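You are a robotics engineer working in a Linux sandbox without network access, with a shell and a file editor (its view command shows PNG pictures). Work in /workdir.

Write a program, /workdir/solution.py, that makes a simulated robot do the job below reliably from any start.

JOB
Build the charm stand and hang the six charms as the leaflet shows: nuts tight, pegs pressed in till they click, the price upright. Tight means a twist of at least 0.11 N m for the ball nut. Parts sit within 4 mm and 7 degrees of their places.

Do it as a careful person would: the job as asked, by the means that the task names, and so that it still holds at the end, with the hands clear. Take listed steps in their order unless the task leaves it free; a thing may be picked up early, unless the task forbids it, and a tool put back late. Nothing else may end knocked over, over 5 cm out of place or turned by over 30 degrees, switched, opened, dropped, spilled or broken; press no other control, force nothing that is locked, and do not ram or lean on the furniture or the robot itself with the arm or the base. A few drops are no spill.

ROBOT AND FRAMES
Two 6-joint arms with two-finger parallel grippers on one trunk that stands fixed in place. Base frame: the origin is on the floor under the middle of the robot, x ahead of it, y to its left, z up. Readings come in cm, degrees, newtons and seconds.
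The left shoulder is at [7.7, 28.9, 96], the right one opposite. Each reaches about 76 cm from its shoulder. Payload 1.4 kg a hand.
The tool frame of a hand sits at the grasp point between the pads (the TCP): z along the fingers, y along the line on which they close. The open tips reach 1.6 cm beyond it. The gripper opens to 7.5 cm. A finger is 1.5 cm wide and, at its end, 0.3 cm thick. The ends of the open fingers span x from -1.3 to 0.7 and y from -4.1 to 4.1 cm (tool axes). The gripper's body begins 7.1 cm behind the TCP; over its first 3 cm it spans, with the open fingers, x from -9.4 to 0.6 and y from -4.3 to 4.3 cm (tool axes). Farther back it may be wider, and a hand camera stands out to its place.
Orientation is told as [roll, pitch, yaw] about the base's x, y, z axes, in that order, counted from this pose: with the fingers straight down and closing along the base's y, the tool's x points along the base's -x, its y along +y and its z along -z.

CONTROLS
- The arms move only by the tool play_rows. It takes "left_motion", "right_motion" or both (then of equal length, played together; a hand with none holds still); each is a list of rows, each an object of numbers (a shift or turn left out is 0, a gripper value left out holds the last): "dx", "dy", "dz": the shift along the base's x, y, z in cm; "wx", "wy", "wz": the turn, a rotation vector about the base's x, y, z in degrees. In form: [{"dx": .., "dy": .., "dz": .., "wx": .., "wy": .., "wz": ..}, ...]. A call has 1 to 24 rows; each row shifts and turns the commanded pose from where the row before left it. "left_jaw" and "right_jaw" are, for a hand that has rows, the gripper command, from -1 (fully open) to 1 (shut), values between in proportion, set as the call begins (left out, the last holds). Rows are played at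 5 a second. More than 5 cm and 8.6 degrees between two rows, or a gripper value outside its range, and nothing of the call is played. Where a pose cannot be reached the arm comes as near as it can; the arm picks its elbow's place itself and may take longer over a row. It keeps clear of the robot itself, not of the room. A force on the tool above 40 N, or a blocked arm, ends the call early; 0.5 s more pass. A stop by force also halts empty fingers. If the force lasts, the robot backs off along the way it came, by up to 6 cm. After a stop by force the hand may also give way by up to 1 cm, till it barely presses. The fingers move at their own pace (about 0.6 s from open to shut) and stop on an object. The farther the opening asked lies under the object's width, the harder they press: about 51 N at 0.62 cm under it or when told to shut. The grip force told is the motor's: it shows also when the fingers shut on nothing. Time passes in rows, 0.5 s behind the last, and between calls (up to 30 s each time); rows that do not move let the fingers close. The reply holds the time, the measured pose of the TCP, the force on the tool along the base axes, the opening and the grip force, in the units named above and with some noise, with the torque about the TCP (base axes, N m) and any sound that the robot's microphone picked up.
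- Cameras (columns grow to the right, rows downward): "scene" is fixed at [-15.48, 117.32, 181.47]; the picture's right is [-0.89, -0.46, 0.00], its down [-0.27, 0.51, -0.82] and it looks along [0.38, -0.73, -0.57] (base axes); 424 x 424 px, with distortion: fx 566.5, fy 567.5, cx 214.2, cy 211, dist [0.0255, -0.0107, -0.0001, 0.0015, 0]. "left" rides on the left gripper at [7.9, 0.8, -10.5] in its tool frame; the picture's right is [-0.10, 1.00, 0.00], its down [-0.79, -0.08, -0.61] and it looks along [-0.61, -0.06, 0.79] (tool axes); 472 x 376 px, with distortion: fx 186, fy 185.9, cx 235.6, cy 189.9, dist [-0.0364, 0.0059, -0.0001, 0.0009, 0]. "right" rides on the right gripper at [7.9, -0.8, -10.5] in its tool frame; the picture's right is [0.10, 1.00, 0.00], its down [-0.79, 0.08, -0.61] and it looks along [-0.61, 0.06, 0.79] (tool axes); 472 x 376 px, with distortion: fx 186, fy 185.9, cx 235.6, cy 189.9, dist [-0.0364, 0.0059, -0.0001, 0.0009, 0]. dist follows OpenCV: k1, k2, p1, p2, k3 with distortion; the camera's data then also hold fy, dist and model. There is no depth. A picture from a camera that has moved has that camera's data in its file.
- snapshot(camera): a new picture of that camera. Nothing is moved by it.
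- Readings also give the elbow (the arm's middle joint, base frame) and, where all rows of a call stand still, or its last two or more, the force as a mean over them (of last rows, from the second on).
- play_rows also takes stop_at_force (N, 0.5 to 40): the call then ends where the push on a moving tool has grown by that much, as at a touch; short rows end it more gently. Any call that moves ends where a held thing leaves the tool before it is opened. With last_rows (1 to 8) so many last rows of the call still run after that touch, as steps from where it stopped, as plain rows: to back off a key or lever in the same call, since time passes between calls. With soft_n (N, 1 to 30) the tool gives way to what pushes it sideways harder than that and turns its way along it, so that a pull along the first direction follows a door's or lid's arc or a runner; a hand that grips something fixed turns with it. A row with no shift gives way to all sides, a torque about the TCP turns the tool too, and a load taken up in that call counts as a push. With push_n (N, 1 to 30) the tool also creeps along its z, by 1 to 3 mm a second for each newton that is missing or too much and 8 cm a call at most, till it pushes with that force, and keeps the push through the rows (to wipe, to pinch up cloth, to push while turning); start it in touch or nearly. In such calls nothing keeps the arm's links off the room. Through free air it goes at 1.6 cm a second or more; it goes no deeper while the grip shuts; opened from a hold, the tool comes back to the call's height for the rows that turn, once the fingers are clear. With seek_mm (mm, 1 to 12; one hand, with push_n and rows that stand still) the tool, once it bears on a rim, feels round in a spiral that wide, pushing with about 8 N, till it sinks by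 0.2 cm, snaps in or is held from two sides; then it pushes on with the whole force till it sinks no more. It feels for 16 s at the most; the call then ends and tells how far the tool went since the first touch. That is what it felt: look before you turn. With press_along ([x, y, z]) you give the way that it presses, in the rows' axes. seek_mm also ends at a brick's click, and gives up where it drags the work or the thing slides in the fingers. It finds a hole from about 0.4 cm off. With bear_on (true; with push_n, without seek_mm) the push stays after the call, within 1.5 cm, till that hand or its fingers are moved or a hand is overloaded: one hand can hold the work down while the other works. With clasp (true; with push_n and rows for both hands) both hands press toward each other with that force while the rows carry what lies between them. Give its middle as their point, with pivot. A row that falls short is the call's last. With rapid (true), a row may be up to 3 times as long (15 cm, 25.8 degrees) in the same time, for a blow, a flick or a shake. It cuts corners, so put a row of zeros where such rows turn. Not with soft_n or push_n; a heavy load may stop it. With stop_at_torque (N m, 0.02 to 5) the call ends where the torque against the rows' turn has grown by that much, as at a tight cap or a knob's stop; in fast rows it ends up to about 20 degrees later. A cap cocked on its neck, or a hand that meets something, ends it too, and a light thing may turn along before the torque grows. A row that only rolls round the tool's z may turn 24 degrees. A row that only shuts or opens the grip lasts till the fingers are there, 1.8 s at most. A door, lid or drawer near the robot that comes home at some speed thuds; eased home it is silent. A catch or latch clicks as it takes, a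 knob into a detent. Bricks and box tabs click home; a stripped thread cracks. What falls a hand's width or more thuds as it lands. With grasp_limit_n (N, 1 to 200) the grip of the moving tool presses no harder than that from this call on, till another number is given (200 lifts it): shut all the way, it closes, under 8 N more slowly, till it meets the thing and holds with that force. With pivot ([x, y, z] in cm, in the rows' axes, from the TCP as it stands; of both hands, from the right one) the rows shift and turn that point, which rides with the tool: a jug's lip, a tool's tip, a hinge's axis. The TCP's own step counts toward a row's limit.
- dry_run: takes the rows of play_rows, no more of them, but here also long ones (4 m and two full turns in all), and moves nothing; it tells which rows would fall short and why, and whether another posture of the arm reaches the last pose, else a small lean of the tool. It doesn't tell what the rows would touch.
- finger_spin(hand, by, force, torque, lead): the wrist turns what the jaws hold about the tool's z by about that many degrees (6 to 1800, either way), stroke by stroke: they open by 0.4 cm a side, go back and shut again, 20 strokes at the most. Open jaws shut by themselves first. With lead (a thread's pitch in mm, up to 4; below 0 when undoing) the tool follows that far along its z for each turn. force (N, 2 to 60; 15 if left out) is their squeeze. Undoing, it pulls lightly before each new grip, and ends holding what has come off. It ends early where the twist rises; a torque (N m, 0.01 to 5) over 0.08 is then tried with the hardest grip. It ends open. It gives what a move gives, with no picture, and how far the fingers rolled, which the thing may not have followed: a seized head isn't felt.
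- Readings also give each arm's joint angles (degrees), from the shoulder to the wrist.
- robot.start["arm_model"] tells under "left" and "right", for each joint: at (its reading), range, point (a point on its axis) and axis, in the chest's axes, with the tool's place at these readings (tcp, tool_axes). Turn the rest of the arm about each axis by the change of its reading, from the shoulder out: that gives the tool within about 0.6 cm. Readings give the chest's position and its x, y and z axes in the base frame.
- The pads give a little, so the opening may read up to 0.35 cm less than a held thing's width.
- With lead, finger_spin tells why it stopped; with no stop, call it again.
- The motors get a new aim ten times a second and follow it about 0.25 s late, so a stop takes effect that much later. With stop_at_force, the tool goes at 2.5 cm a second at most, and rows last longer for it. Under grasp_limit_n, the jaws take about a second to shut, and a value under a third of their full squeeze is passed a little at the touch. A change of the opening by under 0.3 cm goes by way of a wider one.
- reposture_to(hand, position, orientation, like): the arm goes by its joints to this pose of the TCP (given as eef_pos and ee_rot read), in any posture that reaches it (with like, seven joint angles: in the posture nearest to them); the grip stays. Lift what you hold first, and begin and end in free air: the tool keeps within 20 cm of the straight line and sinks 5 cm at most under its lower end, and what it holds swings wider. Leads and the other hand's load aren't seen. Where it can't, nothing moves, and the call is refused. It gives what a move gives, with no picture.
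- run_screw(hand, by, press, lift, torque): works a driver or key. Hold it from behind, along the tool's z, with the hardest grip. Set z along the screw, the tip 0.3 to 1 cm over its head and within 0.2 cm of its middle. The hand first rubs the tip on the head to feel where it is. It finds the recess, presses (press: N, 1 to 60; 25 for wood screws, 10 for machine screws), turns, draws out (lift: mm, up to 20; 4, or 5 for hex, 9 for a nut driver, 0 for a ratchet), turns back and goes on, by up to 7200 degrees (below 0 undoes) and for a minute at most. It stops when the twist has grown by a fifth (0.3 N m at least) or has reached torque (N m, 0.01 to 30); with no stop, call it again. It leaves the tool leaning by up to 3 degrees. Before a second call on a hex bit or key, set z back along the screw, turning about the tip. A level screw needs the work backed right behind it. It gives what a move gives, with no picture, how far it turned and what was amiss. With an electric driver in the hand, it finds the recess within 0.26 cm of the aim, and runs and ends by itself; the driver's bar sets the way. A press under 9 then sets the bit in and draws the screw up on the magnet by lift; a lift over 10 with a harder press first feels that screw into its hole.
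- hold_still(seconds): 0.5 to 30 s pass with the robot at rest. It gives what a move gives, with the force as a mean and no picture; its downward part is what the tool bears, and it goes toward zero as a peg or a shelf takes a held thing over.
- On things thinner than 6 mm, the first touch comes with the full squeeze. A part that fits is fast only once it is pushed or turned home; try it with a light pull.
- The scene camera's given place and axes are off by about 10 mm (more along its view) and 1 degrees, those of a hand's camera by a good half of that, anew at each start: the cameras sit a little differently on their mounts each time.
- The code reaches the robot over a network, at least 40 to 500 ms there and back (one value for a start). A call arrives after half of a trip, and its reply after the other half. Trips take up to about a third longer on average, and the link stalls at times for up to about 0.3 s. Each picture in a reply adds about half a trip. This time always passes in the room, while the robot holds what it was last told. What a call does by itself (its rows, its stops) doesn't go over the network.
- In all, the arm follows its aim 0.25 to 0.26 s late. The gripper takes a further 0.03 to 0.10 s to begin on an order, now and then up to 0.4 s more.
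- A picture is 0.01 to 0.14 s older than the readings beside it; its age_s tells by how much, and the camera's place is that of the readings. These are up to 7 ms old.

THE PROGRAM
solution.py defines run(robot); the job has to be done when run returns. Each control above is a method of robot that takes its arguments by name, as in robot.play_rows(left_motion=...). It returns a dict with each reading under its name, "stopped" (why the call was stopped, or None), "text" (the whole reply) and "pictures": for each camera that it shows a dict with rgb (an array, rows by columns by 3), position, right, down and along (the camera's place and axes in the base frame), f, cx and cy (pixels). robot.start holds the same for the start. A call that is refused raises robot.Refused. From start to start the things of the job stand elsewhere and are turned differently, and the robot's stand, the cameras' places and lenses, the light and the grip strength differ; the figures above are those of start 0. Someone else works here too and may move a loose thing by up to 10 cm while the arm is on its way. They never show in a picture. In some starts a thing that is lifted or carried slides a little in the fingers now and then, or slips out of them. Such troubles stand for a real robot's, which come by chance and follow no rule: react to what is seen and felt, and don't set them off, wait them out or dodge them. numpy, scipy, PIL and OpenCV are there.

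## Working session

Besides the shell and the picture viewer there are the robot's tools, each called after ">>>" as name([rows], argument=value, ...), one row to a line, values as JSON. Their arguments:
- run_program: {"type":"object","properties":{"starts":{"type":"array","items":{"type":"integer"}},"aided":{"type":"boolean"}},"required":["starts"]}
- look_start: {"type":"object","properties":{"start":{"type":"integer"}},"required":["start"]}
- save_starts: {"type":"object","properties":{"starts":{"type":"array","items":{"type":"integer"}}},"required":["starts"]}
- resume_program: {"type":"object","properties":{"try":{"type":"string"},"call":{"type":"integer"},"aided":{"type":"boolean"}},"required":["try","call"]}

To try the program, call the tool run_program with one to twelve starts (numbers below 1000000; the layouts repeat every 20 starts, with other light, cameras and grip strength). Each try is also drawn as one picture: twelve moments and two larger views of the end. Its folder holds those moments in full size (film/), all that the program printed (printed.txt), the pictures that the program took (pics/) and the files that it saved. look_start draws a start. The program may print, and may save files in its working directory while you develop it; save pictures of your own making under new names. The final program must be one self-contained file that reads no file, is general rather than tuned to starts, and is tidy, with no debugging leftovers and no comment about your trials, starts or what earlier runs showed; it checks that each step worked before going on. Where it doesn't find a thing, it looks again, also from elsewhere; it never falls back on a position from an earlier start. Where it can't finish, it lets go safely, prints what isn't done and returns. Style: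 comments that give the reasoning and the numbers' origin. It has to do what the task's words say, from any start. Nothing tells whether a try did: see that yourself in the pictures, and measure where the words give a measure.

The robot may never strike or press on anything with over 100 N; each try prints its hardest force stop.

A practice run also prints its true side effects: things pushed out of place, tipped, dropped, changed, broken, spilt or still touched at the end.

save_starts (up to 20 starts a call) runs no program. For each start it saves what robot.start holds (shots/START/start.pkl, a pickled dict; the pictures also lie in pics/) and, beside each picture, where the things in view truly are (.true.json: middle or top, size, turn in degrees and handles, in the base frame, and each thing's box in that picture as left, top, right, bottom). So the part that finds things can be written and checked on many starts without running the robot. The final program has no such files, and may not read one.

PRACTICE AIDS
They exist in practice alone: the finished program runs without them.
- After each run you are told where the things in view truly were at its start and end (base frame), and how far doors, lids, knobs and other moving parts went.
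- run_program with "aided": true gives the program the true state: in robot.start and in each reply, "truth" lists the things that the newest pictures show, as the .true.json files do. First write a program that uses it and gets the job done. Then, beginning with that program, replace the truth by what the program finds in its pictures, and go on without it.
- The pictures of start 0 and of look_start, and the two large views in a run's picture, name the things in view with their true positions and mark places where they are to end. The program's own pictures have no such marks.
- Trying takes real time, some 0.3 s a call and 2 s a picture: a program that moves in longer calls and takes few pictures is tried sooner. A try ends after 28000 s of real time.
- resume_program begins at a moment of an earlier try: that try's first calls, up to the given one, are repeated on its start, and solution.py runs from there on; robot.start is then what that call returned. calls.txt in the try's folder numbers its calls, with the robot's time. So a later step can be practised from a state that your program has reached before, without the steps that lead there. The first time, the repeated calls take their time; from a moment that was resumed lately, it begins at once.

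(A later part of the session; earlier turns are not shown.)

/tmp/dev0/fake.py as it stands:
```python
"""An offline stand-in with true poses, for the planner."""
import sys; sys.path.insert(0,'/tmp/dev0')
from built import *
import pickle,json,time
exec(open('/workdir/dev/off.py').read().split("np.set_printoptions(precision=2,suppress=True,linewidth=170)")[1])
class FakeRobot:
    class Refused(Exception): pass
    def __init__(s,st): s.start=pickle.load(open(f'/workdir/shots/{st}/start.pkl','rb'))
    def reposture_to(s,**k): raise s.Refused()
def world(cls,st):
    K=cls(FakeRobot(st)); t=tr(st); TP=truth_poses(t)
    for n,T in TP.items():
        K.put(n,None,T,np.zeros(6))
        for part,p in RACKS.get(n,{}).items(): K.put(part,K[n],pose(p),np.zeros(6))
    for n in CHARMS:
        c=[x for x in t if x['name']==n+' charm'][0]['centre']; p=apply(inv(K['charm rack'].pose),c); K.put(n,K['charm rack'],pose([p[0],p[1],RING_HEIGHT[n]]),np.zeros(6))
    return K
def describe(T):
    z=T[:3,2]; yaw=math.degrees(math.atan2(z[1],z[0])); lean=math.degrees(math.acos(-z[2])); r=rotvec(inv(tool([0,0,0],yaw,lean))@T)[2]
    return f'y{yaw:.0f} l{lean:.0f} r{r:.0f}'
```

```bash
cd /workdir; cat src/60_grips.py src/65_looking.py
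```

```text
# ---------------------------------------------------------------- choosing grips
# The stand is near the end of the arms' reach, so a grip that lifts a part often can't fit
# it. All grips are tried at both ends, and where none does for both, the part changes hands.

Grip = namedtuple("Grip", "pose width cost")               # the tool's pose in the part's frame
Hold = namedtuple("Hold", "cost hand grip turn approach")  # a grip on the part, turned in itself
GAP = 2.0    # the fingers come and go this much wider than the part
APPROACH = 4.0
LIFT = 3.5 * Z  # frees every part from its rack


def grips_at(point, axis, width, cost=0.0, depths=(0.0,)):
    """All grips that close along an axis, with the point that far beyond the middle of the pads."""
    for y, z, depth in itertools.product((axis, -axis), circle(axis, 36)[0], depths):
        R = np.column_stack([np.cross(y, z), y, z])
        yield Grip(pose(point - R @ [-0.35 + 0.45 * depth, 0, depth], R), width, cost + 0.5 * depth)


def spins(axis, count):
    return np.array([pose(R=rot(axis * 360 * i / count)) for i in range(count)])


# Where each kind of part may be held: point, closing axis, width, cost and depths. From the front the
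# header is held by its upper rear and lower front edge, so that the lower finger slopes up over the pegs.
GRIP_PLACES = {
    "post": [((0, 0, z), Y, 1.8, cost, (0.0, 0.8)) for z, cost in ((4, 0), (5.5, 0), (7.5, 0.2), (11.7, 0.6))],
    "rail": [((0, y, 1.6), X, 1.8, abs(y) / 8, (0.6,)) for y in (0, 3.5, -3.5)]
    + [((0, y, 1.2), Z, RAIL_HEIGHT, abs(y) / 4) for y in (0, 2, -2)],
    "nut": [((0, 0, 1.3), Y, 2.6, 0, (1.1,))],
    "price": [((0, 0, 3.6), Y, 6.0, 0.5, (0.3,)), ((0, 0, 3.8), X, 0.5, 0, (0.6,))]
    + [((0, y, 3.4), X, 0.5, 0.5, (0.6,)) for y in (2, -2)],
    "header": [((0, y, 3.3), X, 1.0, abs(y) / 5, (0.4,)) for y in (0, 4.6, -4.6)]
    + [((0, y, HEADER_HEIGHT / 2), rot(20 * Y) @ Z, 4.57, abs(y) / 5, (0.7,)) for y in (0, 1.5, -1.5)],
    "peg": [((-4.3, 0, 0), Y, 1.4, 0, (0.95,))],
    "charm": [((0, 0, 0), Y, 2 * RING, 0, (0.6,)), ((0, 0, -3.5), X, 0.8, 1, (0.6,))],
}
# The turns that leave a part looking the same.
SYMMETRY = {"post": spins(Z, 4), "rail": spins(Z, 1), "nut": spins(Z, 24), "price": spins(Z, 1),
            "header": spins(Z, 1), "peg": spins(X, 24), "charm": spins(Z, 2)}


def strain(spare):
    """The cost of a posture that is that near to the end of a joint's range."""
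    return np.maximum(1 - spare / 25, 0) ** 2 * 3


def cheapest(starts, ends):
    """The best pair of holds with the same hand and grip, or None."""
    pairs = [(a, b) for a in starts for b in ends if a.hand == b.hand and a.grip is b.grip]
    return min(pairs, key=lambda pair: pair[0].cost + pair[1].cost, default=None)


class Grips(Routes):
    """Finds the grips that reach, and the chain of them from where a part is to where it goes."""

    def __init__(self, robot):
        super().__init__(robot)
        self.known_grips = {}
        self.spots = np.zeros((0, 3))  # places on the table that are known to be free

    def grips(self, name):
        """The grips in which nothing but the pads touches the part."""
        shape = self[name].shape
        if shape not in self.known_grips:
            part = Obstacles([(shape, np.eye(4))])
            self.known_grips[shape] = [
                grip for place in GRIP_PLACES[kind_of(name)] for grip in grips_at(*place)
                if part.room(self.gripper("left", grip.pose, grip.width + 0.5)) > 0.12
                and part.room(self.gripper("left", grip.pose, 0)[:1]) > 0.7]
        return self.known_grips[shape]

    def holds(self, name, place, out, grips=None, hands=HANDS, dislike=None, slack=GAP):
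        """The ways to hold a part at a place and all along the shift out, the cheapest first.

        There has to be room for the fingers to open by slack."""
        grips = grips or self.grips(name)
        turns = SYMMETRY[kind_of(name)]
        others = self.obstacles(HANDS, [self[name]])
        part = Obstacles([(self[name].shape, place)])
        poses = (place @ turns)[None] @ np.array([grip.pose for grip in grips])[:, None]
        corners = np.vstack([apply(T, shape.corners) for shape, T in self.gripper("left", np.eye(4), 3)])
        above = (poses[..., 2, :3] @ corners.T).min(-1) + poses[..., 2, 3] > TABLE
        found = []
        for hand in hands:
            spare = np.minimum(leeway(self.aim_at(hand, poses)), leeway(self.aim_at(hand, pose(out) @ poses)))
            costs = strain(spare) + (dislike(hand, poses) if dislike else 0)
            costs[(spare < 5) | ~above] = np.inf
            for grip, row, cost in zip(grips, poses, costs):
                for i in np.argsort(cost)[:min(np.isfinite(cost).sum(), 4)]:
                    room, approach = self.way_in(hand, row[i], grip.width, slack, out, others, part)
                    if room > 0.2:
                        found.append(Hold(cost[i] + grip.cost + 4 * (1 - room) ** 2, hand, grip, turns[i], approach))
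                        break
        return sorted(found, key=lambda hold: hold.cost)

    def way_in(self, hand, T, width, slack, out, others, part):
        """The room that the open hand has at T, and the best shift by which to come and go."""
        opening = min(width + slack, OPEN)
        room = others.room(self.arm(hand, self.aim_at(hand, T), opening))
        if room > 0.2:
            room = min(room, others.room(self.gripper(hand, shifted(T, out), width)))
        if room > 0.2:
            for approach in (-T[:3, 2], unit(unit(out) - T[:3, 2]), unit(out)):
                approach = APPROACH * unit(approach - (approach @ T[:3, 1]) * T[:3, 1])
                steps = [self.gripper(hand, shifted(T, share * approach), opening) for share in (0.4, 1)]
                if norm(approach) > 1 and leeway(self.aim_at(hand, shifted(T, approach))) > 3 and all(
                        others.room(step) > room - 0.1 and part.room(step) > 0.2 * slack for step in steps):
                    return room, approach
        return 0, None

    def meeting(self, name, giver, given, taken):
        """Where in the air the other hand can take the part over with the grip taken, or None."""
        taker = OTHER[giver]

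        def there_and_back(hand, grip):
            return [self.gripper(hand, grip.pose @ pose(-back * Z), min(grip.width + GAP, OPEN)) for back in (0, 1.5, APPROACH)]

        for hand, still, other in ((giver, given, taken), (taker, taken, given)):
            holding = Obstacles(self.gripper(hand, still.pose, still.width))
            part = Obstacles([(self[name].shape, np.eye(4))])
            if any(holding.room(step) < 0.6 or part.room(step) < 0.4 for step in there_and_back(OTHER[hand], other)):
                return None
        places = np.tile(np.eye(4), (2500, 1, 1))
        places[:, :3, :3] = Rotation.random(len(places), random_state=self.random).as_matrix()
        places[:, :3, 3] = self.random.uniform([34, -12, 86], [52, 12, 108], (len(places), 3))
        places = places @ pose(-given.pose[:3, 3])
        postures = [self.aim_at(hand, places @ grip.pose @ pose(-back * Z))
                    for back in (0, APPROACH) for hand, grip in ((giver, given), (taker, taken))]
        spare = np.min([leeway(q) for q in postures], 0)
        others = self.obstacles(HANDS, [self[name]])
        for i in np.argsort(-spare)[:min((spare > 8).sum(), 12)]:
            arms = self.arm(giver, postures[0][i], given.width), self.arm(taker, postures[1][i], OPEN)
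            if others.room([*arms[0], *arms[1], (self[name].shape, places[i])], 3) > 2.5 and all(
                    Obstacles(a[:2]).room(b, 3) > 2.5 for a, b in (arms, arms[::-1])):
                return places[i]
        return None

    def passes(self, name, starts, ends, most=3000):
        """The cheapest start, and a grip and place at which the other hand takes over for one of the ends."""
        pairs = sorted(((a, b) for a in starts for b in ends if a.hand != b.hand), key=lambda p: p[0].cost + p[1].cost)
        turns = SYMMETRY[kind_of(name)]
        for start, end in pairs[:most]:
            for turn in turns[::math.ceil(len(turns) / 4)]:
                taken = end.grip._replace(pose=turn @ end.grip.pose)
                place = self.meeting(name, start.hand, start.grip, taken)
                if place is not None:
                    return start, taken, place
        return None

    def relay(self, name, starts, ends):
        """A start, and a hold and a place at which it can be set down and taken up again for one of the ends."""
        best = np.inf, None
        for spot in self.spots[self.clearance(self.spots + Z, [self[name]]) > 4]:
            place = pose(spot)
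            pairs = [cheapest(holds, self.holds(name, place, LIFT, list({id(h.grip): h.grip for h in holds}.values())))
                     for holds in (starts, ends)]
            if all(pairs):
                cost = sum(hold.cost for pair in pairs for hold in pair)
                best = min(best, (cost, (*pairs[0], place)), key=lambda pair: pair[0])
        return best[1]

    def chain_of(self, name, starts, ends):
        """The hold to begin with, and the first change of grip after it with its place, if one is needed."""
        direct = cheapest(starts, ends)
        if direct:
            return direct[0], None, None
        # A nut is too small for four fingers.
        found = (self.relay if kind_of(name) == "nut" else self.passes)(name, starts, ends)
        if found:
            return found
        # There and back again, by way of any grip from which an end can be taken.
        for i in self.random.permutation(len(self.grips(name)))[:120]:
            for hand in {OTHER[end.hand] for end in ends[:6]}:
                middle = [Hold(0, hand, self.grips(name)[i], None, None)]
                found = self.passes(name, starts, middle, 4)
                if found and self.passes(name, middle, ends, 4):
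                    return found
        raise Failed("no way to hold it")
# ---------------------------------------------------------------- looking round

# Where the hands look from, as TCP, heading and lean: first from over the table's near
# edge, then to the sides and down behind the racks.
VIEWS = [("left", *PARKED["left"]), ("right", *PARKED["right"]),
         ("right", (32, -33, 104), -25, 18), ("left", (37, 30, 102), 5, 14),
         ("right", (36, -14, 100), 5, 16), ("left", (52, 24, 103), -5, 30), ("left", (36, 8, 102), -35, 16),
         ("right", (48, -28, 102), 0, 25), ("left", (60, 30, 100), -15, 35)]


class Looking(Grips):
    """Finds the kit and keeps up with it."""

    def __init__(self, robot):
        super().__init__(robot)
        self.seated = set()

    def accord(self, thing):
        """How well the last picture bore out a thing and what it carries; None if it showed too little."""
        family = self.family(thing)
        seen = sum(part.seen for part in family)
        return sum(part.seen * part.agreement for part in family) / seen if seen >= 8 * len(family) ** 0.5 else None

    def strayed(self, pic, thing):
        """The new pose of a loose thing that the picture shows elsewhere, or None."""
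        family, (x, y) = self.family(thing), thing.pose[:2, 3]
        nut = kind_of(thing.name) == "nut"
        places = table_grid(0.6 if nut else 1.0, (x - 12, x + 12), (y - 12, y + 12))
        places = places[self.clearance(places + Z, [thing]) > 1.0]
        headings = [0] if nut else heading(thing.pose) + np.arange(-18, 19, 6)
        T, rating = self.search(pic, [thing] + [part for part in family if part is not thing], places, headings)
        log("   strayed?", thing.name, self.accord(thing), rating, T is not None and gap(T, thing.pose))  #D
        if rating > (0.65 if nut else 0.45) and gap(T, thing.pose)[0] > 0.7:
            return flat(*T[:2, 3], heading(T))
        return None

    def follow(self, pic):
        """Corrects the estimate by a picture; things that have been moved are found again first."""
        things, before = list(self.things.values()), self.state()
        self.fit(pic, things)
        doubted = [t for t in things if t.parent is None and self.accord(t) is not None and self.accord(t) < 0.35]
        for thing in doubted:
            T, was, after = self.strayed(pic, thing), self.accord(thing), self.state()
            if T is not None:
                self.restore(before)
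                self.put(thing.name, None, T, ON_TABLE)
                moved = self.state()
                self.fit(pic, things)
                if (self.accord(thing) or 0) > max(0.5, was + 0.25):
                    log("   MOVED", thing.name, T[:2, 3], self.accord(thing))  #D
                    before = moved
                else:
                    self.restore(after)

    def look(self, hand, wanted=()):
        """Takes a picture, searches it for the wanted things and corrects the estimate by it."""
        pic = self.picture(hand)
        if hand not in self.seated and self.width[hand] > 7 and self.seat(pic):
            self.seated.add(hand)
        loose = [self[name] for name in LOOSE if name in self.things]
        if loose and self.uncertainty(loose[0], self.eyes[hand])[3:].max() > 2:
            self.aim(pic, list(self.things.values()))
        for name in wanted:
            self.discover(pic, name)
        # Pictures from nearly the same place share their errors, so some doubt has to come back.
        for thing in self.things.values():
            self.cov[thing.rows, thing.rows] += self.surprise(thing) * 0.03 ** 2
        dump(self, pic)  #D
        self.follow(pic)
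        show(self, pic)  #D
        return pic

    def glance(self):
        for hand in HANDS:
            self.look(hand)

    def doubt_after(self, hand, T, thing, other, points):
        """How unsure the thing's points would be against other after a look with the tool at T."""
        joints, pic = self.joints[hand], self.pictures[hand]
        things = [t for t in self.things.values() if t.under(self.root(thing)) or t.under(self.root(other))]
        joints.read(self.aim_at(hand, T))
        marks = self.marks(pic, things)
        cov = self.cov.copy()
        cov[self.tools[hand].rows, self.tools[hand].rows] += np.diag(SLACK ** 2)
        if len(marks):
            _, _, depth, _, J = self.linearise(pic, things, marks)
            owner = marks[:, 12].astype(int)
            weight = 1 / ((0.3 ** 2 + (0.02 * pic.f[0] / depth) ** 2) * (1 + np.bincount(owner)[owner] / 30))
            cov = np.linalg.solve(np.eye(len(cov)) + cov @ (J.T * weight) @ J, cov)
        joints.read(self.q[hand])
        J = np.vstack([(carry(pose(-np.asarray(point))) @ self.relative(other, thing))[:3] for point in points])
        return math.sqrt(np.trace(J @ cov @ J.T) / len(points))

    def watch(self, hand, thing, other, points):
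        """Takes a hand to where its camera tells most about the thing's points against other."""
        spots = apply(thing.pose, points)
        poses = []
        for yaw, lean, distance, aside, below in self.random.uniform([-80, 0, 14, -0.7, 0.1], [80, 75, 45, 0.7, 0.7], (1500, 5)):
            # The gripper fills the other half of the picture.
            eye = tool((0, 0, 0), yaw, lean) @ self.mounts[hand]
            eye[:3, 3] = spots.mean(0) - distance * eye[:3, :3] @ unit([aside, -below, 1])
            poses.append(eye @ inv(self.mounts[hand]))
        poses = np.array(poses)
        postures = self.aim_at(hand, poses)
        obstacles = self.obstacles([hand])
        free = (T for T, q in zip(poses, postures) if leeway(q) > 6 and obstacles.room(self.arm(hand, q, OPEN), 4) > 3.5)
        ranked = sorted(itertools.islice(free, 40), key=lambda T: self.doubt_after(hand, T, thing, other, points))
        for T in ranked[:3]:
            try:
                return self.travel(hand, T, OPEN)
            except NoWay:
                pass

    def survey(self):
        """Looks from one place after another until each loose thing has been found and seen again."""
        proof = dict.fromkeys(LOOSE, 0)
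        self.glide({hand: [self.aim_at(hand, tool(*PARKED[hand]))] for hand in HANDS})
        for i, (hand, *view) in enumerate(VIEWS * 2):
            if i > 1:
                self.travel(hand, tool(*view))
            pic = self.look(hand, [name for name in LOOSE if name not in self.things])
            for name in [name for name in LOOSE if name in self.things and self[name].seen > 8]:
                proof[name] += 1 if self[name].agreement > 0.5 else -1 if self[name].agreement < 0.25 else 0
                if proof[name] < 1 and self[name].agreement < 0.25:
                    self.forget(name)
                    proof[name] = 0
            if "charm rack" in self.things:
                self.sort_charms(pic)
            if i > 2 and min(proof.values()) > 1:
                break
        log("survey", i, proof)  #D
        missing = [name for name in LOOSE if name not in self.things]
        if missing:
            raise Failed("not found: " + ", ".join(missing))
        # The leaflet leans back from 6 cm or more behind the plinth's middle.
        self.fixed.append((bare_box((0, -17, 0), (3, 17, 25)), self["plinth"].pose @ pose(6.5 * X, rot(15 * Y))))
        self.spots = apply(self["rail"].pose, np.outer(np.arange(-14, 15, 4), Y))
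```

```bash
cd /workdir; cat src/70_handling.py src/75_fitting.py
```

```text
# ---------------------------------------------------------------- taking and passing parts

# The posts are a loose fit. Each is apt to lean sideways, lean back and rise by about this much.
WOBBLE = np.array([[0, 0, 0, 1.2, 0, 0], [0, 0, 0, 0, 2.0, 0], [0, 0, 0.15, 0, 0, 0]])
SEATED = np.array([0.03, 0.03, 0.05, 0.4, 0.4, 0.7])  # how exactly a part lies in its seat


class Handling(Looking):
    """Picks parts up and passes them from hand to hand."""

    def __init__(self, robot):
        super().__init__(robot)
        self.homes = {}  # the parts that are on the stand, and the poses that they should have there
        self.held = {}   # each hand's width round its part

    def holder(self, name):
        return next((hand for hand in HANDS if self[name].parent is self.tools[hand]), None)

    def jostle(self, thing, by):
        """Allows for a thing's having been pushed by about that much, with all that it stands on."""
        root = self.root(thing)
        if root.name in LOOSE:
            self.doubt(root, ON_TABLE * by)
        if root.name == "plinth" and thing is not root:
            self.sway(min(by / 0.45, 0.9))

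    def sway(self, share):
        """Renews that share of the doubt about how the posts stand. Each takes its end of the rail along."""
        frame = [self[name] for name in self.homes if kind_of(name) in ("post", "rail")]
        for part in frame:
            self.fade(part, self.homes[part.name], math.sqrt(1 - share ** 2))
            self.doubt(part, SEATED * share)
        for post in [part for part in frame if part.name != "rail"]:
            for wobble in WOBBLE * share:
                mode = np.zeros(len(self.cov))
                mode[post.rows] = wobble
                if "rail" in self.homes:
                    top = (carry(pose(-POST * Z)) @ wobble)[:3]
                    turn = np.degrees(np.cross(np.sign(post.local[1, 3]) * Y, top)) / (2 * POST_Y)
                    mode[self["rail"].rows] = [*top / 2, *turn + wobble[4] / 2 * Y]
                self.cov += np.outer(mode, mode)

    def settle(self, hand, T, within, tries=3, point=(0, 0, 0)):
        """Goes to T, and again while the tool's point comes to rest too far off."""
        for _ in range(tries):
            self.move(hand, T)
            if norm(apply(self.tools[hand].pose, point) - apply(T, point)) < within:
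                return

    def clasp(self, name, hand, grip):
        """Shuts the fingers on a part, which then rides on this hand."""
        self.jaws(hand, 0, grasp_limit_n=200)
        log("  clasp", name, hand, self.width[hand], "of", grip.width)  #D
        self.jostle(self[name], 0.2)
        if not grip.width - 0.5 < self.width[hand] < grip.width + 0.5 or self.width[hand] < 0.12:
            raise Failed("the fingers missed it")
        self.held[hand] = self.width[hand]
        # The pads have squared the part and brought it to their middle.
        G = inv(self[name].pose) @ self.tools[hand].pose
        axis = grip.pose[:3, 1]
        G = turned(G, np.degrees(np.cross(G[:3, 1], axis)), G[:3, 3])
        G = shifted(G, axis * (axis @ (grip.pose[:3, 3] - G[:3, 3])))
        self.put(name, self.tools[hand], inv(G), np.zeros(6))
        self.loosen(name, 1)

    def loosen(self, name, by):
        """Allows for a held part's having slid or swivelled between the pads."""
        thing = self[name]
        A = carry(inv(thing.local)) * IN_FINGERS * by
        self.cov[thing.rows, thing.rows] += A @ A.T

    def reach_in(self, name, hand, grip, approach):
        """Brings the open hand round a part, by way of a look from the shift approach."""
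        def target():
            return self[name].pose @ grip.pose

        def check():
            before = target()
            self.look(hand)
            if gap(before, target())[0] > 1.5:
                raise Failed("it has been moved")

        self.travel(hand, shifted(target(), approach), grip.width + GAP)
        check()
        self.move(hand, shifted(target(), 0.5 * approach))
        check()
        self.settle(hand, target(), 0.3)
        log("  at grip", (inv(target()) @ self.tools[hand].pose)[:3, 3], rotvec(inv(target()) @ self.tools[hand].pose))  #D

    def pick(self, name, hold):
        hand, grip = hold.hand, hold.grip._replace(pose=hold.turn @ hold.grip.pose)
        self.reach_in(name, hand, grip, hold.approach)
        self.clasp(name, hand, grip)
        self.move(hand, shifted(self.tools[hand].pose, LIFT))
        self.look(hand)

    def hand_over(self, name, grip, place):
        giver = self.holder(name)
        taker = OTHER[giver]
        self.travel(giver, place @ inv(self[name].local))
        self.reach_in(name, taker, grip, -APPROACH * (place @ grip.pose)[:3, 2])
        self.clasp(name, taker, grip)
        self.jaws(giver, self.width[giver] + GAP)
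        self.move(giver, self.tools[giver].pose @ pose(-APPROACH * Z))
        self.look(taker)
        self.park(giver)

    def set_down(self, name, hold, place):
        hand = hold.hand

        def above(height):
            return shifted(place @ hold.turn, height * Z) @ inv(self[name].local)

        self.travel(hand, above(2.0))
        self.look(hand)
        self.settle(hand, above(0.5), 0.2)
        self.move(hand, above(-0.2), pace=0.4, free=False)
        self.ease(hand)
        self.jaws(hand, self.width[hand] + GAP)
        self.put(name, None, flat(*self[name].pose[:2, 3], 0), [0.3, 0.3, 0, 0, 0, 0])
        self.move(hand, shifted(self.tools[hand].pose, hold.approach))
        self.look(hand)
        self.park(hand)
# ---------------------------------------------------------------- putting parts in

# Where a part goes: on which thing, its pose there, the way out and how deep it goes in.
# Each of its leading points, the tips, has a mouth: a point on some thing.
Seat = namedtuple("Seat", "base local out depth tips mouths")
HOVER = 0.5
HANG = 1.8   # how far from the rail the leaflet shows the charms
CATCH = 0.08  # about how far off its middle a chamfered hole still takes a part


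class Fitting(Handling):
    """Brings a part to its seat and feels it in."""

    def goal(self, seat):
        return self[seat.base].pose @ seat.local

    def outward(self, seat):
        return self[seat.base].pose[:3, :3] @ seat.out

    def offsets(self, name, seat):
        """From each mouth to its tip."""
        return apply(self[name].pose, seat.tips) - [apply(self[thing].pose, point) for thing, point in seat.mouths]

    def heights(self, name, seat):
        return self.offsets(name, seat) @ self.outward(seat)

    def tool_for(self, name, seat, height, aside=0):
        """The tool's pose that has the tips that far before their mouths."""
        goal = self.goal(seat)
        mouths = [apply(self[thing].pose, point) for thing, point in seat.mouths]
        shift = np.mean(mouths - apply(goal, seat.tips), axis=0) + height * self.outward(seat) + aside
        return shifted(goal, shift) @ inv(self[name].local)

    def end_holds(self, name, seat, lift=0.0, **limits):
        """The holds in which the part can be brought to within lift of its seat."""
        out = self.outward(seat)
        return self.holds(name, shifted(self.goal(seat), lift * out), (seat.depth + 1.5 - lift) * out, **limits)

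    def fetch(self, name, seat, **limits):
        """Gets the part into a hand that can fit it, and returns that hold."""
        ends = self.end_holds(name, seat, **limits)
        for _ in range(6):
            hand = self.holder(name)
            if hand:
                grip = Grip(inv(self[name].local), self.width[hand], 0)
                fitting = self.end_holds(name, seat, **{**limits, "grips": [grip], "hands": [hand]})
                if fitting:
                    self.relabel(name, inv(fitting[0].turn))
                    return fitting[0]
                starts = [Hold(0, hand, grip, np.eye(4), None)]
            else:
                starts = self.holds(name, self[name].pose, LIFT)
            start, change, place = self.chain_of(name, starts, ends)
            log("PLAN", name, start.hand, start.grip.pose[:3, 3], start.grip.pose[:3, 2], place is not None and place[:3, 3])  #D
            if not hand:
                self.pick(name, start)
            elif isinstance(change, Hold):
                self.set_down(name, change, place)
            else:
                self.hand_over(name, change, place)
        raise Failed("no grip for its place")

    def relabel(self, name, turn):
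        """Counts a symmetric part as turned in itself."""
        thing, A = self[name], carry(inv(turn))
        thing.local = thing.local @ turn
        self.cov[thing.rows] = A @ self.cov[thing.rows]
        self.cov[:, thing.rows] = self.cov[:, thing.rows] @ A.T

    def tip_motions(self, name, seat):
        """How each tip moves with each joint."""
        hand = self.holder(name)
        _, points, axes = chain(hand, self.q[hand] + self.joints[hand].offset)
        return [np.radians(np.cross(axes, tip - points)).T for tip in apply(self[name].pose, seat.tips)]

    def landing(self, name, seat, error):
        """Where the tips will meet their mouths, and how that changes with each joint.

        From above they come by the shoulder alone, which is the smoothest joint."""
        out, motions, places = self.outward(seat), [], []
        for J, offset in zip(self.tip_motions(name, seat), self.offsets(name, seat) - error):
            way = J[:, 1] if out[2] > 0.7 else out
            project = np.eye(3) - np.outer(way, out) / (way @ out)
            motions.append(project @ J)
            places.append(project @ offset)
        return np.vstack(motions), np.array(places)

    def line_up(self, name, seat, height, error, within=0.06):
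        """Inches the tips in line with their mouths, and that far before them."""
        hand, out = self.holder(name), self.outward(seat)
        for attempt in range(10):
            J, places = self.landing(name, seat, error)
            high = (self.offsets(name, seat) - error) @ out - height
            log("    line", places.ravel(), high)  #D
            if np.linalg.norm(places, axis=1).max() < within * (1 + attempt / 8) and abs(high.mean()) < 0.3:
                return
            # The height matters less, and a degree of tilt as much as 0.3 mm.
            J = np.vstack([J, 0.3 * out @ self.tip_motions(name, seat), 0.03 * jacobian(hand, self.q[hand])[3:]])
            wrong = np.hstack([places.ravel(), 0.3 * high, 0.03 * rotvec(self[name].pose @ inv(self.goal(seat)))])
            self.inch(hand, surest_step(J, wrong))

    def dip(self, name, seat, by):
        """Lowers the part by the shoulder, with the other joints braced against the touch."""
        hand, J = self.holder(name), np.mean(self.tip_motions(name, seat), axis=0)
        self.inch(hand, np.eye(6)[1] * by / -J[2, 1], -0.5 * np.tanh(J[2] / 0.1))

    def guesses(self, name, seat, count=500):
        """Errors that the estimate of the tips may have, most of all along the sight of the hand that holds them."""
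        thing, eye = self[name], self.eyes[self.holder(name)]
        J = np.vstack([thing.pose[:3, :3] @ (carry(pose(-np.asarray(tip))) @ self.relative(self[base], thing))[:3]
                       for tip, (base, _) in zip(seat.tips, seat.mouths)])
        errors = self.random.multivariate_normal(np.zeros(len(J)), 0.5 * J @ self.cov @ J.T, count).reshape(count, -1, 3)
        sight = unit(apply(thing.pose, seat.tips).mean(0) - eye.pose[:3, 3])
        return errors + self.random.normal(size=(count, 1, 1)) * 0.14 * sight + self.random.normal(size=(count, 1, 3)) * 0.05

    def hover(self, name, seat):
        """Brings the part to its opening, and the other hand's camera to where it sees that best."""
        hand = self.holder(name)
        self.travel(hand, self.tool_for(name, seat, 1.8))
        self.look(hand)
        self.watch(OTHER[hand], self[name], self[seat.base], seat.tips)
        self.look(OTHER[hand])

    def peck(self, name, seat, error):
        """Lowers the tips past their mouths. Returns which went in; unless all did, it rises again."""
        out = self.outward(seat)
        self.dip(name, seat, ((self.offsets(name, seat) - error) @ out).max() + 0.5)
        self.jostle(self[seat.base], 0.05)
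        self.loosen(name, 0.2)
        self.glance()
        offsets = self.offsets(name, seat)
        sunk = (offsets - error) @ out < -0.3
        if not sunk.all():
            self.dip(name, seat, -HOVER)
        return sunk, offsets

    def enter(self, name, seat, probe):
        """Probes with the part until it goes into its opening, and returns the error of the estimate.

        Each miss rules out the errors with which it would have gone in, and tells the rim's height."""
        hand, out = self.holder(name), self.outward(seat)

        def apart(a, b):
            return np.linalg.norm(np.cross(a - b, out), axis=-1).max(-1)

        self.move(hand, self.tool_for(name, seat, HOVER + 0.1))
        self.glance()
        errors = self.guesses(name, seat)
        odds, near = np.ones(len(errors)), np.exp(-0.5 * (apart(errors[:, None], errors) / CATCH) ** 2)
        for attempt in range(20):
            best = near[(near @ odds).argmax()] * odds
            error = np.tensordot(best / best.sum(), errors, 1)
            self.line_up(name, seat, HOVER, error)
            log("  lined", self.offsets(name, seat).ravel(), self.uncertainty(self[name], self[seat.base], seat.tips[0])[:3])  #D
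            landing = self.landing(name, seat, error)[1] + error
            sunk, offsets = probe(name, seat, error)
            log("PECK", name, attempt, sunk, error.ravel(), offsets.ravel(), truth(name.split()[0])[:2])  #D
            if sunk.all():
                return error.mean(0)
            caught = np.exp(-0.5 * (np.linalg.norm(np.cross(landing - errors, out), axis=-1) / CATCH) ** 2)
            odds *= np.where(sunk, caught + 0.05, 1 - 0.8 * caught).prod(1)
            odds *= np.exp(-0.5 * (((offsets - errors) @ out)[:, ~sunk].min(1) / (0.06 * (1 + attempt))) ** 2) + 0.01
        raise Failed("it doesn't go in")

    def let_go(self, name, seat, hold, slack=GAP, short=0.0):
        """Leaves the part that far short of its seat, and draws the hand away."""
        hand = hold.hand
        self.ease(hand)
        self.jaws(hand, self.width[hand] + slack)
        self.homes[name] = seat.local
        self.put(name, self[seat.base], shifted(seat.local, short * seat.out), SEATED + np.r_[np.abs(seat.out) * 0.3, 0, 0, 0])
        self.jostle(self[name], 0.3)
        self.move(hand, shifted(self.tools[hand].pose, hold.approach))
        self.glance()
        log("PLACED", name, (inv(seat.local) @ self[name].local)[:3, 3], rotvec(inv(seat.local) @ self[name].local), truth(name.split()[0])[:2], truth("plinth"))  #D

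    def install(self, name, seat):
        """Stands a part in its holes, with a light push at the end."""
        hold = self.fetch(name, seat)
        hand, out = hold.hand, self.outward(seat)
        self.hover(name, seat)
        error = self.enter(name, seat, self.peck)
        self.move(hand, self.tool_for(name, seat, -seat.depth, error), pace=0.5, free=False)
        self.push({hand: (-3 * out, apply(self[name].pose, seat.tips).mean(0))})
        self.let_go(name, seat, hold)


def post_seat(side):
    hole = (POST_X, side * POST_Y, PLINTH_TOP)
    return Seat("plinth", pose(hole), Z, TENON, [-TENON * Z], [("plinth", hole)])


def rail_seat(left, right):
    return Seat("plinth", pose((POST_X, 0, PLINTH_TOP + POST)), Z, STUD, [POST_Y * Y, -POST_Y * Y],
                [(post, (POST + STUD) * Z) for post in (left, right)])


def nut_seat(side):
    stud = (0, side * POST_Y, STUD)
    return Seat("rail", pose((0, side * POST_Y, RAIL_HEIGHT)), Z, STUD - RAIL_HEIGHT, [0 * Z], [("rail", stud)])


def price_seat():
    return Seat("plinth", pose((SLOT_X, 0, PLINTH_TOP - SLOT_DEPTH)), Z, SLOT_DEPTH, [3 * Y, -3 * Y],
                [("plinth", (SLOT_X, y, PLINTH_TOP)) for y in (3, -3)])


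def peg_seat(i):
    hole = (-0.9, peg_y(i), PEG_Z)
    return Seat("rail", pose(hole), -X, PIN, [PIN * X], [("rail", hole)])


def charm_seat(i):
    """The ring round the middle of its peg; its mouth is the peg's head."""
    return Seat("rail", pose((-0.9 - HANG, peg_y(i), PEG_Z)), -X, -PEG_END - HANG, [0 * X],
                [("rail", (-0.9 + PEG_END, peg_y(i), PEG_Z))])


def header_seat():
    return Seat("rail", pose(RAIL_HEIGHT * Z), Z, DOWEL, [(0, y, -DOWEL) for y in (DOWEL_Y, -DOWEL_Y)],
                [("rail", (0, y, RAIL_HEIGHT)) for y in (DOWEL_Y, -DOWEL_Y)])
```

```bash
cd /workdir; cat src/80_nuts.py src/85_pegs.py src/90_job.py; cat dev/devlog.py dev/fake.py
```

```text
# ---------------------------------------------------------------- the nuts
# The studs are too far off for the fingers to point down at them, so finger_spin is of no use.
# The hand lies nearly level instead and swings round the stud like a spanner.

NUT_MIDDLE, NUT_WIDTH = 1.1 * Z, 2.6
PITCH, THREAD = 0.1, 0.62  # an M6 thread, and how far the nut goes on it
TIGHT = 0.16               # N m, safely over the 0.11 that is asked for


class Nuts(Fitting):
    """Starts the nuts on their studs and screws them down."""

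    def catch_thread(self, name, seat, error):
        """Dips the nut onto the stud. If the thread has caught, the post follows a light pull."""
        self.dip(name, seat, (self.offsets(name, seat) - error)[0, 2] + 0.6)
        self.jostle(self["rail"], 0.1)
        self.loosen(name, 0.2)
        self.glance()
        low, before = self.offsets(name, seat), self[name].pose[2, 3]
        self.dip(name, seat, -0.7)
        self.jostle(self["rail"], 0.4)
        self.glance()
        rise = self[name].pose[2, 3] - before
        log("  pulled", low.ravel(), self.offsets(name, seat).ravel(), rise, truth("post"))  #D
        return (self.offsets(name, seat) - low)[:, 2] < rise / 2, low

    def start_nut(self, name, seat):
        hold = self.fetch(name, seat, lift=THREAD)
        self.hover(name, seat)
        self.enter(name, seat, self.catch_thread)
        self.dip(name, seat, 0.8)
        self.let_go(name, seat, hold, short=THREAD)

    def spanner(self, name, yaw):
        return tool(apply(self[name].pose, NUT_MIDDLE), yaw, 83) @ pose((-0.05, 0, -0.3))

    def sweep(self, name):
        """The hand and the two headings of the widest swing round a nut, up to 90 degrees."""
        others, best = self.obstacles(HANDS), (0, None, [])
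        for hand in HANDS:
            run = []
            for yaw in range(-150, 131, 5):
                q = self.aim_at(hand, self.spanner(name, yaw))
                run = run + [yaw] if leeway(q) > 12 and others.room(self.arm(hand, q, OPEN)[:3], 2) > 1.5 else []
                best = max(best, (len(run), hand, run), key=lambda found: found[0])
        count, hand, run = best
        if count < 5:
            raise Failed("out of reach")
        spare = max(run[-1] - run[0] - 90, 0) / 2
        return hand, run[-1] - spare, run[0] + spare

    def swing(self, hand, name, yaws, height, **options):
        """Takes the hand round the nut through these headings, at that height over its grip."""
        way = self.straight(hand, [shifted(self.spanner(name, yaw), height * Z) for yaw in yaws])
        return self.play({hand: self.lead(hand, way, 4.0)[0]}, 1, **options)

    def tighten(self, name):
        """Turns the nut clockwise until, twice running, the twist stops the hand early in its stroke."""
        hand, first, last = self.sweep(name)
        nut, home = self[name], self.homes[name]
        self.travel(hand, shifted(self.spanner(name, first), 2.5 * Z), NUT_WIDTH + GAP)
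        total, stops, misses = 0.0, 0, 0
        while stops < 2:
            self.look(hand)
            self.settle(hand, self.spanner(name, first), 0.25, 2)
            # So light a grip slips before the thread can strip. It grows if the nut should be down by now.
            self.jaws(hand, 0, grasp_limit_n=15 + float(np.clip(total / 360 - THREAD / PITCH, 0, 3)) * 5)
            turn, stopped = 0.0, False
            if abs(self.width[hand] - NUT_WIDTH) < 0.5:
                before = self.tools[hand].pose
                stopped = self.swing(hand, name, np.linspace(first, last, 10)[1:], 0, stop_at_torque=TIGHT)
                turn = -rotvec(self.tools[hand].pose @ inv(before))[2]
            else:
                misses += 1
            log("STROKE", name, round(total), turn, stopped, self.width[hand], self.robot.last[hand + "_moment"], nut.local[2, 3] - home[2, 3], truth("nut"), truth("plinth"))  #D
            total += turn
            nut.local = shifted(home, max(nut.local[2, 3] - home[2, 3] - PITCH * turn / 360, 0) * Z)
            stops = stops + 1 if stopped and (stops == 0 or turn < 40) and nut.local[2, 3] - home[2, 3] < 0.2 else 0
            self.ease(hand)
            self.jaws(hand, NUT_WIDTH + GAP, grasp_limit_n=200)
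            self.jostle(nut, 0.25)
            self.doubt(nut, [0, 0, 0.02, 0, 0, 0])
            self.swing(hand, name, np.linspace(first - turn, first if stops < 2 else first - turn, 10), 1.0)
            if misses > 5 or total > 720 + 720 * THREAD / PITCH:
                raise Failed("it doesn't get tight")
        self.move(hand, shifted(self.tools[hand].pose, 2.5 * Z))
        self.put(name, self["rail"], home, SEATED * [1, 1, 1, 0, 0, 0])
# ---------------------------------------------------------------- the pegs
# A peg clicks at 10 to 15 N, but the stand slides at 1.3 N. So the other hand lays its shut
# fingers over the rail's rear edge and presses back and down by as much as the peg is pushed.

PUSHES = (14, 18, 23, 28)


def peg_dislike(hand, poses):
    """A peg is held with the fingers as nearly along it as can be, and the hand tilted to its own side."""
    return 3 * (1 - poses[..., 0, 2]) + 2 * np.abs(poses[..., 2, 1] + 0.8 * SIDE[hand])


class Pegs(Nuts):
    """Presses the pegs in."""

    def hook(self, name, seat, hand, T):
        """The cost, pose and point of touch of the hand that backs the rail, while hand has the peg home at T."""
        other, rail = OTHER[hand], self["rail"]
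        presser = []
        for shift in (0 * X, (PIN + 1.5) * self.outward(seat)):
            presser += self.arm(hand, self.aim_at(hand, shifted(T, shift)), 3.4) + [(self[name].shape, shifted(self.goal(seat), shift))]
        presser, beam = Obstacles(presser), Obstacles([(rail.shape, rail.pose)])
        things = Obstacles(self.fixed + [(t.shape, t.pose) for t in self.things.values() if t not in (rail, self[name])])
        found = []
        for aside, yaw, lean, roll in itertools.product(range(-1, 7), range(20, 71, 10), range(40, 71, 5), (-30, 0, 30)):
            edge = np.array([0.9, seat.local[1, 3] + SIDE[other] * aside, RAIL_HEIGHT])
            G = tool(edge, -SIDE[other] * yaw, lean, SIDE[other] * roll) @ pose((-0.7, 0, 0.3))
            spare = leeway(self.aim_at(other, rail.pose @ G))
            if spare > 6:
                # A touch beside the peg turns the stand, and fingers that cross the edge steeply hold best.
                slope = math.degrees(math.atan2(-G[2, 2], G[0, 2]))
                found.append((0.7 * abs(aside) + 0.1 * abs(slope - 55) + 0.01 * abs(roll) + strain(spare), G, edge))
        for cost, G, edge in sorted(found, key=lambda f: f[0]):
            bodies = self.arm(other, self.aim_at(other, rail.pose @ G), 0)
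            if presser.room(bodies, 2) > 1.3 and things.room(bodies) > 0.6 and beam.room(bodies[:3]) > 0.9:
                return cost, G, edge
        return np.inf, None, None

    def peg_plan(self, seat):
        """The peg and the hand for which that hand and the one that backs the rail are most at ease."""
        spare = [name for name in self.things if kind_of(name) == "peg" and name != "peg rack" and name not in self.homes]
        plans = []
        for hand in HANDS:
            name = max(spare, key=lambda name: (self.holder(name) is not None, SIDE[hand] * self[name].pose[1, 3]))
            starts = [Hold(0, hand, grip, None, None) for grip in self.grips(name)]
            if not self.holder(name):
                starts = self.holds(name, self[name].pose, LIFT, hands=[hand])
            pair = cheapest(starts, self.end_holds(name, seat, hands=[hand], dislike=peg_dislike))
            if pair:
                T = self.goal(seat) @ pair[1].turn @ pair[1].grip.pose
                plans.append((pair[0].cost + pair[1].cost + self.hook(name, seat, hand, T)[0], name, hand))
        log("  peg plans", plans)  #D
        return min(plans, default=(np.inf, None, None))

    def press_peg(self, seat):
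        cost, name, hand = self.peg_plan(seat)
        if not np.isfinite(cost):
            raise NoWay("out of reach")
        hold = self.fetch(name, seat, hands=[hand], dislike=peg_dislike)
        hand, other, rail = hold.hand, OTHER[hold.hand], self["rail"]
        _, G, edge = self.hook(name, seat, hand, self.tool_for(name, seat, -PIN))
        if G is None:
            raise Failed("no room to back the rail")

        def press(force):
            out = self.outward(seat)
            self.push({hand: (-force * out, apply(self[name].pose, PIN * X)),
                       other: (force * (out - Z), apply(rail.pose, edge))}, postures)
            self.jostle(rail, 0.2)
            self.loosen(name, 0.3)

        def unhook():
            self.ease(hand, other)
            self.move(other, shifted(self.tools[other].pose, 2.2 * Z))

        def probe(name, seat, error):
            """At half the force that makes it click, the pin is a third of the way in."""
            self.move(hand, self.tool_for(name, seat, -0.6, error[0]), pace=0.4, free=False)
            self.jostle(rail, 0.3)
            self.glance()
            self.settle(other, rail.pose @ G, 0.2, 2)
            postures.update(self.q)
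            press(7)
            self.glance()
            offsets = self.offsets(name, seat)
            sunk = ((offsets - error) @ self.outward(seat) < -0.3) | ("snap" in self.sounds)
            if not sunk.all():
                unhook()
                self.move(hand, shifted(self.tools[hand].pose, 1.2 * self.outward(seat)), pace=0.5)
                self.jostle(rail, 0.4)
                self.glance()
            return sunk, offsets

        self.travel(hand, self.tool_for(name, seat, 2.0))
        self.look(hand)
        self.travel(other, shifted(rail.pose @ G, 2.2 * Z), 0.01)
        self.look(other)
        self.sounds, postures = "", {}
        self.enter(name, seat, probe)
        for force in PUSHES:
            if "snap" not in self.sounds:
                press(force)
                log("  pressed", force, self.sounds)  #D
        unhook()
        if "snap" not in self.sounds:
            raise Failed("it doesn't click")
        self.let_go(name, seat, hold)
        self.put(name, rail, seat.local, SEATED * 0.5)
# ---------------------------------------------------------------- the job

DROP = RING - 0.24 - 0.4  # a ring of 0.24 cm wire sinks by this much onto a peg of 0.4 cm radius


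class Job(Pegs):
    """The leaflet's steps."""

    def hang(self, name, seat):
        """Threads the ring over the peg's head, which leaves 4 mm all round, and lowers it on the shaft."""
        hold = self.fetch(name, seat, slack=1.2)
        hand = hold.hand
        self.hover(name, seat)
        for height in (0.7, -1.3):
            self.settle(hand, self.tool_for(name, seat, height), 0.15)
            self.jostle(self["rail"], 0.1)
            self.loosen(name, 0.3)
            self.glance()
            log("  ring", self.offsets(name, seat).ravel())  #D
        self.settle(hand, self.tool_for(name, seat, -seat.depth), 0.2)
        self.jostle(self["rail"], 0.1)
        self.loosen(name, 0.3)
        self.glance()
        offset = (inv(self.goal(seat)) @ self[name].pose)[:3, 3]
        log("  ring", offset)  #D
        if abs(offset[0]) > 0.8 or norm(offset[1:]) > 0.7:
            raise Failed("the ring isn't round the peg")
        seat = seat._replace(local=shifted(seat.local, -DROP * Z))
        self.settle(hand, shifted(self.goal(seat), 0.1 * Z) @ inv(self[name].local), 0.15, 2)
        self.let_go(name, seat, hold, slack=1.2)

    def crown(self, seat):
        """The lower finger is under the header, so that is let go with its dowels half in."""
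        hold = self.fetch("header", seat, lift=1.0, slack=0.4)
        hand = hold.hand
        self.hover("header", seat)
        error = self.enter("header", seat, self.peck)
        self.move(hand, self.tool_for("header", seat, -0.95, error), pace=0.4, free=False)
        self.let_go("header", seat, hold, slack=0.9, short=0.2)

    def recover(self):
        """Gets both hands clear after a step has gone wrong, and looks round."""
        for hand in HANDS:
            self.ease(hand)
            for thing in self.load(hand):
                if self.width[hand] < self.held[hand] - 0.4:
                    self.forget(thing.name)
            T = self.tools[hand].pose
            if not self.load(hand):
                self.jaws(hand, max(self.opening[hand], self.width[hand] + GAP))
            try:
                self.move(hand, shifted(T, 2 * Z - 2 * T[:3, 2]))
            except Failed:
                pass
        for thing in list(self.things.values()):
            self.jostle(thing, 0.2)
        for hand in HANDS:
            self.look(hand)
            self.park(hand)
            self.look(hand)

    def attempt(self, step, *args):
        for tries in range(3, -1, -1):
            try:
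                return step(*args)
            except Failed as why:
                log("FAILED", step.__name__, args[:1], why, traceback.format_exc()[-500:])  #D
                if not tries:
                    raise
                self.recover()

    def steps(self):
        """Each step's name, method and arguments, in the leaflet's order."""
        yield "left post", self.install, "post 0", post_seat(1)
        yield "right post", self.install, "post 1", post_seat(-1)
        yield "rail", self.install, "rail", rail_seat("post 0", "post 1")
        nuts = sorted(("nut 0", "nut 1"), key=lambda name: -self[name].pose[1, 3])
        for name, side in zip(nuts, (1, -1)):
            yield name + " started", self.start_nut, name, nut_seat(side)
            yield name + " tight", self.tighten, name
        yield "price", self.install, "price", price_seat()
        for i in range(6):
            yield f"peg {i + 1}", self.press_peg, peg_seat(i)
        for i, name in enumerate(CHARMS):
            yield name, self.hang, name, charm_seat(i)
        yield "header", self.crown, header_seat()
import os; os.environ['OPENBLAS_NUM_THREADS']='1'
import numpy as np
np.set_printoptions(precision=2,suppress=True,linewidth=200)
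class L: f=None; clock=0.0; calls=0; truth=None; quiet=False
def log(*a):
    if L.quiet: return
    a=[round(x,2) if isinstance(x,(float,np.floating)) else x for x in a]
    if L.f: print(f'[{L.calls}|{L.clock:.0f}]',*a,file=L.f,flush=True)
    else: print(*a)
import cv2,pickle,time
L.n=0
def show(K,pic,sc=2):
    if L.quiet: return
    L.n+=1
    log('LOOK',L.n,pic.hand,' '.join(f'{t.name.replace(" ","")}:{t.agreement:.2f}/{t.seen}' for t in K.things.values() if t.seen>5 and (t.agreement<0.6 or t.under(K.tools['left']) or t.under(K.tools['right']))))
    if not L.f: return
    im=cv2.resize((pic.rgb[:,:,::-1]*255).astype(np.uint8),None,fx=sc,fy=sc,interpolation=cv2.INTER_CUBIC)
    th=list(K.things.values())+K.fingers['left']+K.fingers['right']; m=K.marks(pic,th)
    if len(m):
        uv,n,*_=K.linearise(pic,th,m); o,w,v=pic.match(m,uv,n,np.ones(len(m)))
        for u,k,ww,vv in zip(uv,m[:,11],w,v): cv2.circle(im,tuple(np.int32((u+.5)*sc*16-8)),9,(0,255,0) if ww>.2 else (0,0,255) if vv and k==0 else (255,128,0),-1,cv2.LINE_AA,4)
    os.makedirs('o',exist_ok=True); cv2.imwrite(f'o/{L.n}.jpg',im[::-1,::-1],[cv2.IMWRITE_JPEG_QUALITY,88])
class Spy:
    """Counts and logs the robot's calls."""
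    def __init__(s,robot): s.r=robot; s.start=robot.start; s.Refused=robot.Refused; s.last=robot.start; L.truth=robot.start.get('truth')
    def __getattr__(s,name):
        def call(**k):
            try: r=getattr(s.r,name)(**k)
            except s.Refused as e: log('REFUSED',name,str(e)[:200]); raise
            L.calls+=1; L.clock=r.get('clock',L.clock); L.truth=r.get('truth') or L.truth
            if 'clock' in r: s.last=r
            extra=[l for l in r['text'].split('\n') if l and not l.startswith(('clock','left_','right_','chest','stops so far'))]
            if extra and name!='snapshot': log('  !!',name,' | '.join(extra)[:400])
            return r
        return call
import copy,traceback,sys
def shapes_of(K): return {**K.shapes,'F0':K.fingers['left'][0].shape,'F1':K.fingers['left'][1].shape,'F2':K.fingers['right'][0].shape,'F3':K.fingers['right'][1].shape,'palm':K.tools['left'].shape,'fore':K.forearm,'wrist':K.wrist}
def light(p):
    p=copy.copy(p); p.maps={}; p.tint=p.rgb=None; return p
def write(K,extra,f):
    ids={id(v):k for k,v in shapes_of(K).items()}; C=copy.copy(K); C.robot=None; C.known_grips={}; C.pictures={h:light(p) for h,p in K.pictures.items()}
    class P(pickle.Pickler):
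        def persistent_id(s,o): return ids.get(id(o))
    P(open(f,'wb')).dump((C,extra))
def restore(f,fresh):
    S=shapes_of(fresh)
    class U(pickle.Unpickler):
        def persistent_load(s,k): return S[k]
    K,extra=U(open(f,'rb')).load(); K.__class__=type(fresh)
    for k,v in fresh.__dict__.items(): K.__dict__.setdefault(k,v)
    K.shapes=fresh.shapes
    if K.motors is fresh.motors: K.motors=dict(K.q)
    return K,extra
class Still:
    class Refused(Exception): pass
    def __init__(s,st=0): s.start=pickle.load(open(f'/workdir/shots/{st}/start.pkl','rb'))
    def reposture_to(s,**k): raise s.Refused()
def dump(K,pic):
    if L.f:
        os.makedirs('o',exist_ok=True); p=copy.copy(pic); p.maps={}; p.tint=None; p.rgb=(pic.rgb*255+.5).astype(np.uint8); write(K,(p,L.truth),f'o/{L.n+1}.pkl')
def save(K,tag): write(K,(L.calls,L.n),f'ck_{tag}.pkl'); log('CHECKPOINT',tag,'call',L.calls)
def begin(robot,cls,ck=None):
    L.f=open('log.txt','w'); L.t=open('trace.txt','w')
    if not ck: return cls(Spy(robot))
    K,(L.calls,L.n)=restore('/workdir/runs/'+ck+'.pkl',cls(Still())); K.robot=Spy(robot); return K
def trace(K,hand,aim,n):
    if L.f:
        import built; A=built.chain(hand,aim)[0]; B=built.chain(hand,K.q[hand])[0]
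        print(f'[{L.calls}|{L.clock:.0f}]',hand,n,'aim',A[:3,3],'miss',B[:3,3]-A[:3,3],'dq',K.q[hand]-aim,'q',K.q[hand].round(),'w',K.width[hand],file=L.t,flush=True)
def truth(name): return [(*t['centre'],t['yaw'],t['tilt']) for t in L.truth or [] if name in t['name']]
def guarded(f):
    def run(robot):
        try: f(robot)
        except Exception: log('CRASH',traceback.format_exc()[-900:])
    return run
def soft(f,*a,**k):
    import built
    try: return f(*a,**k)
    except built.Failed as e: log('failed:',str(e)[:100])
def tell(K,tag,*names):
    K.robot.snapshot(camera='scene'); log(tag,*[truth(n) for n in names])

def job(robot,cls,ck=None,first=None,last=None,skip=(),ahead=None):
    """Runs the steps with checkpoints; goes on after a failed step where it can."""
    import built
    K=begin(robot,cls,ck)
    if not ck: K.survey(); save(K,'survey')
    if ahead: ahead(K)
    on=first is None
    for what,step,*args in K.steps():
        on=on or what==first
        if not on or what.startswith(tuple(skip)): continue
        t=time.time(); log('STEP',what)
        try: K.attempt(step,*args); log('DONE',what,round(time.time()-t),'s'); save(K,what.replace(' ','_'))
        except (built.Failed,KeyError) as e:
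            log('GAVE UP',what,repr(e))
            if what in ('left post','right post','rail') or any(K.load(h) for h in built.HANDS): break
        if what==last: break
    for h in built.HANDS: soft(K.park,h)
    K.glance(); K.robot.snapshot(camera='scene')
    for t in L.truth or []: log('END',t['name'],t['centre'],t['yaw'],t['tilt'])
    return K
"""An offline stand-in with true poses, for the planner."""
import sys; sys.path.insert(0,'/workdir/dev')
import subprocess; subprocess.run([sys.executable,'/workdir/dev/build.py'])
from built import *
import pickle,json,time
exec(open('/workdir/dev/off.py').read().split("np.set_printoptions(precision=2,suppress=True,linewidth=170)")[1])
class FakeRobot:
    class Refused(Exception): pass
    def __init__(s,st): s.start=pickle.load(open(f'/workdir/shots/{st}/start.pkl','rb'))
    def reposture_to(s,**k): raise s.Refused()
def world(cls,st):
    K=cls(FakeRobot(st)); t=tr(st); TP=truth_poses(t)
    for n,T in TP.items():
        K.put(n,None,T,np.zeros(6))
        for part,p in RACKS.get(n,{}).items(): K.put(part,K[n],pose(p),np.zeros(6))
    for n in CHARMS:
        c=[x for x in t if x['name']==n+' charm'][0]['centre']; p=apply(inv(K['charm rack'].pose),c); K.put(n,K['charm rack'],pose([p[0],p[1],RING_HEIGHT[n]]),np.zeros(6))
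    return K
def describe(T):
    z=T[:3,2]; yaw=math.degrees(math.atan2(z[1],z[0])); lean=math.degrees(math.acos(-z[2])); r=rotvec(inv(tool([0,0,0],yaw,lean))@T)[2]
    return f'y{yaw:.0f} l{lean:.0f} r{r:.0f}'
```

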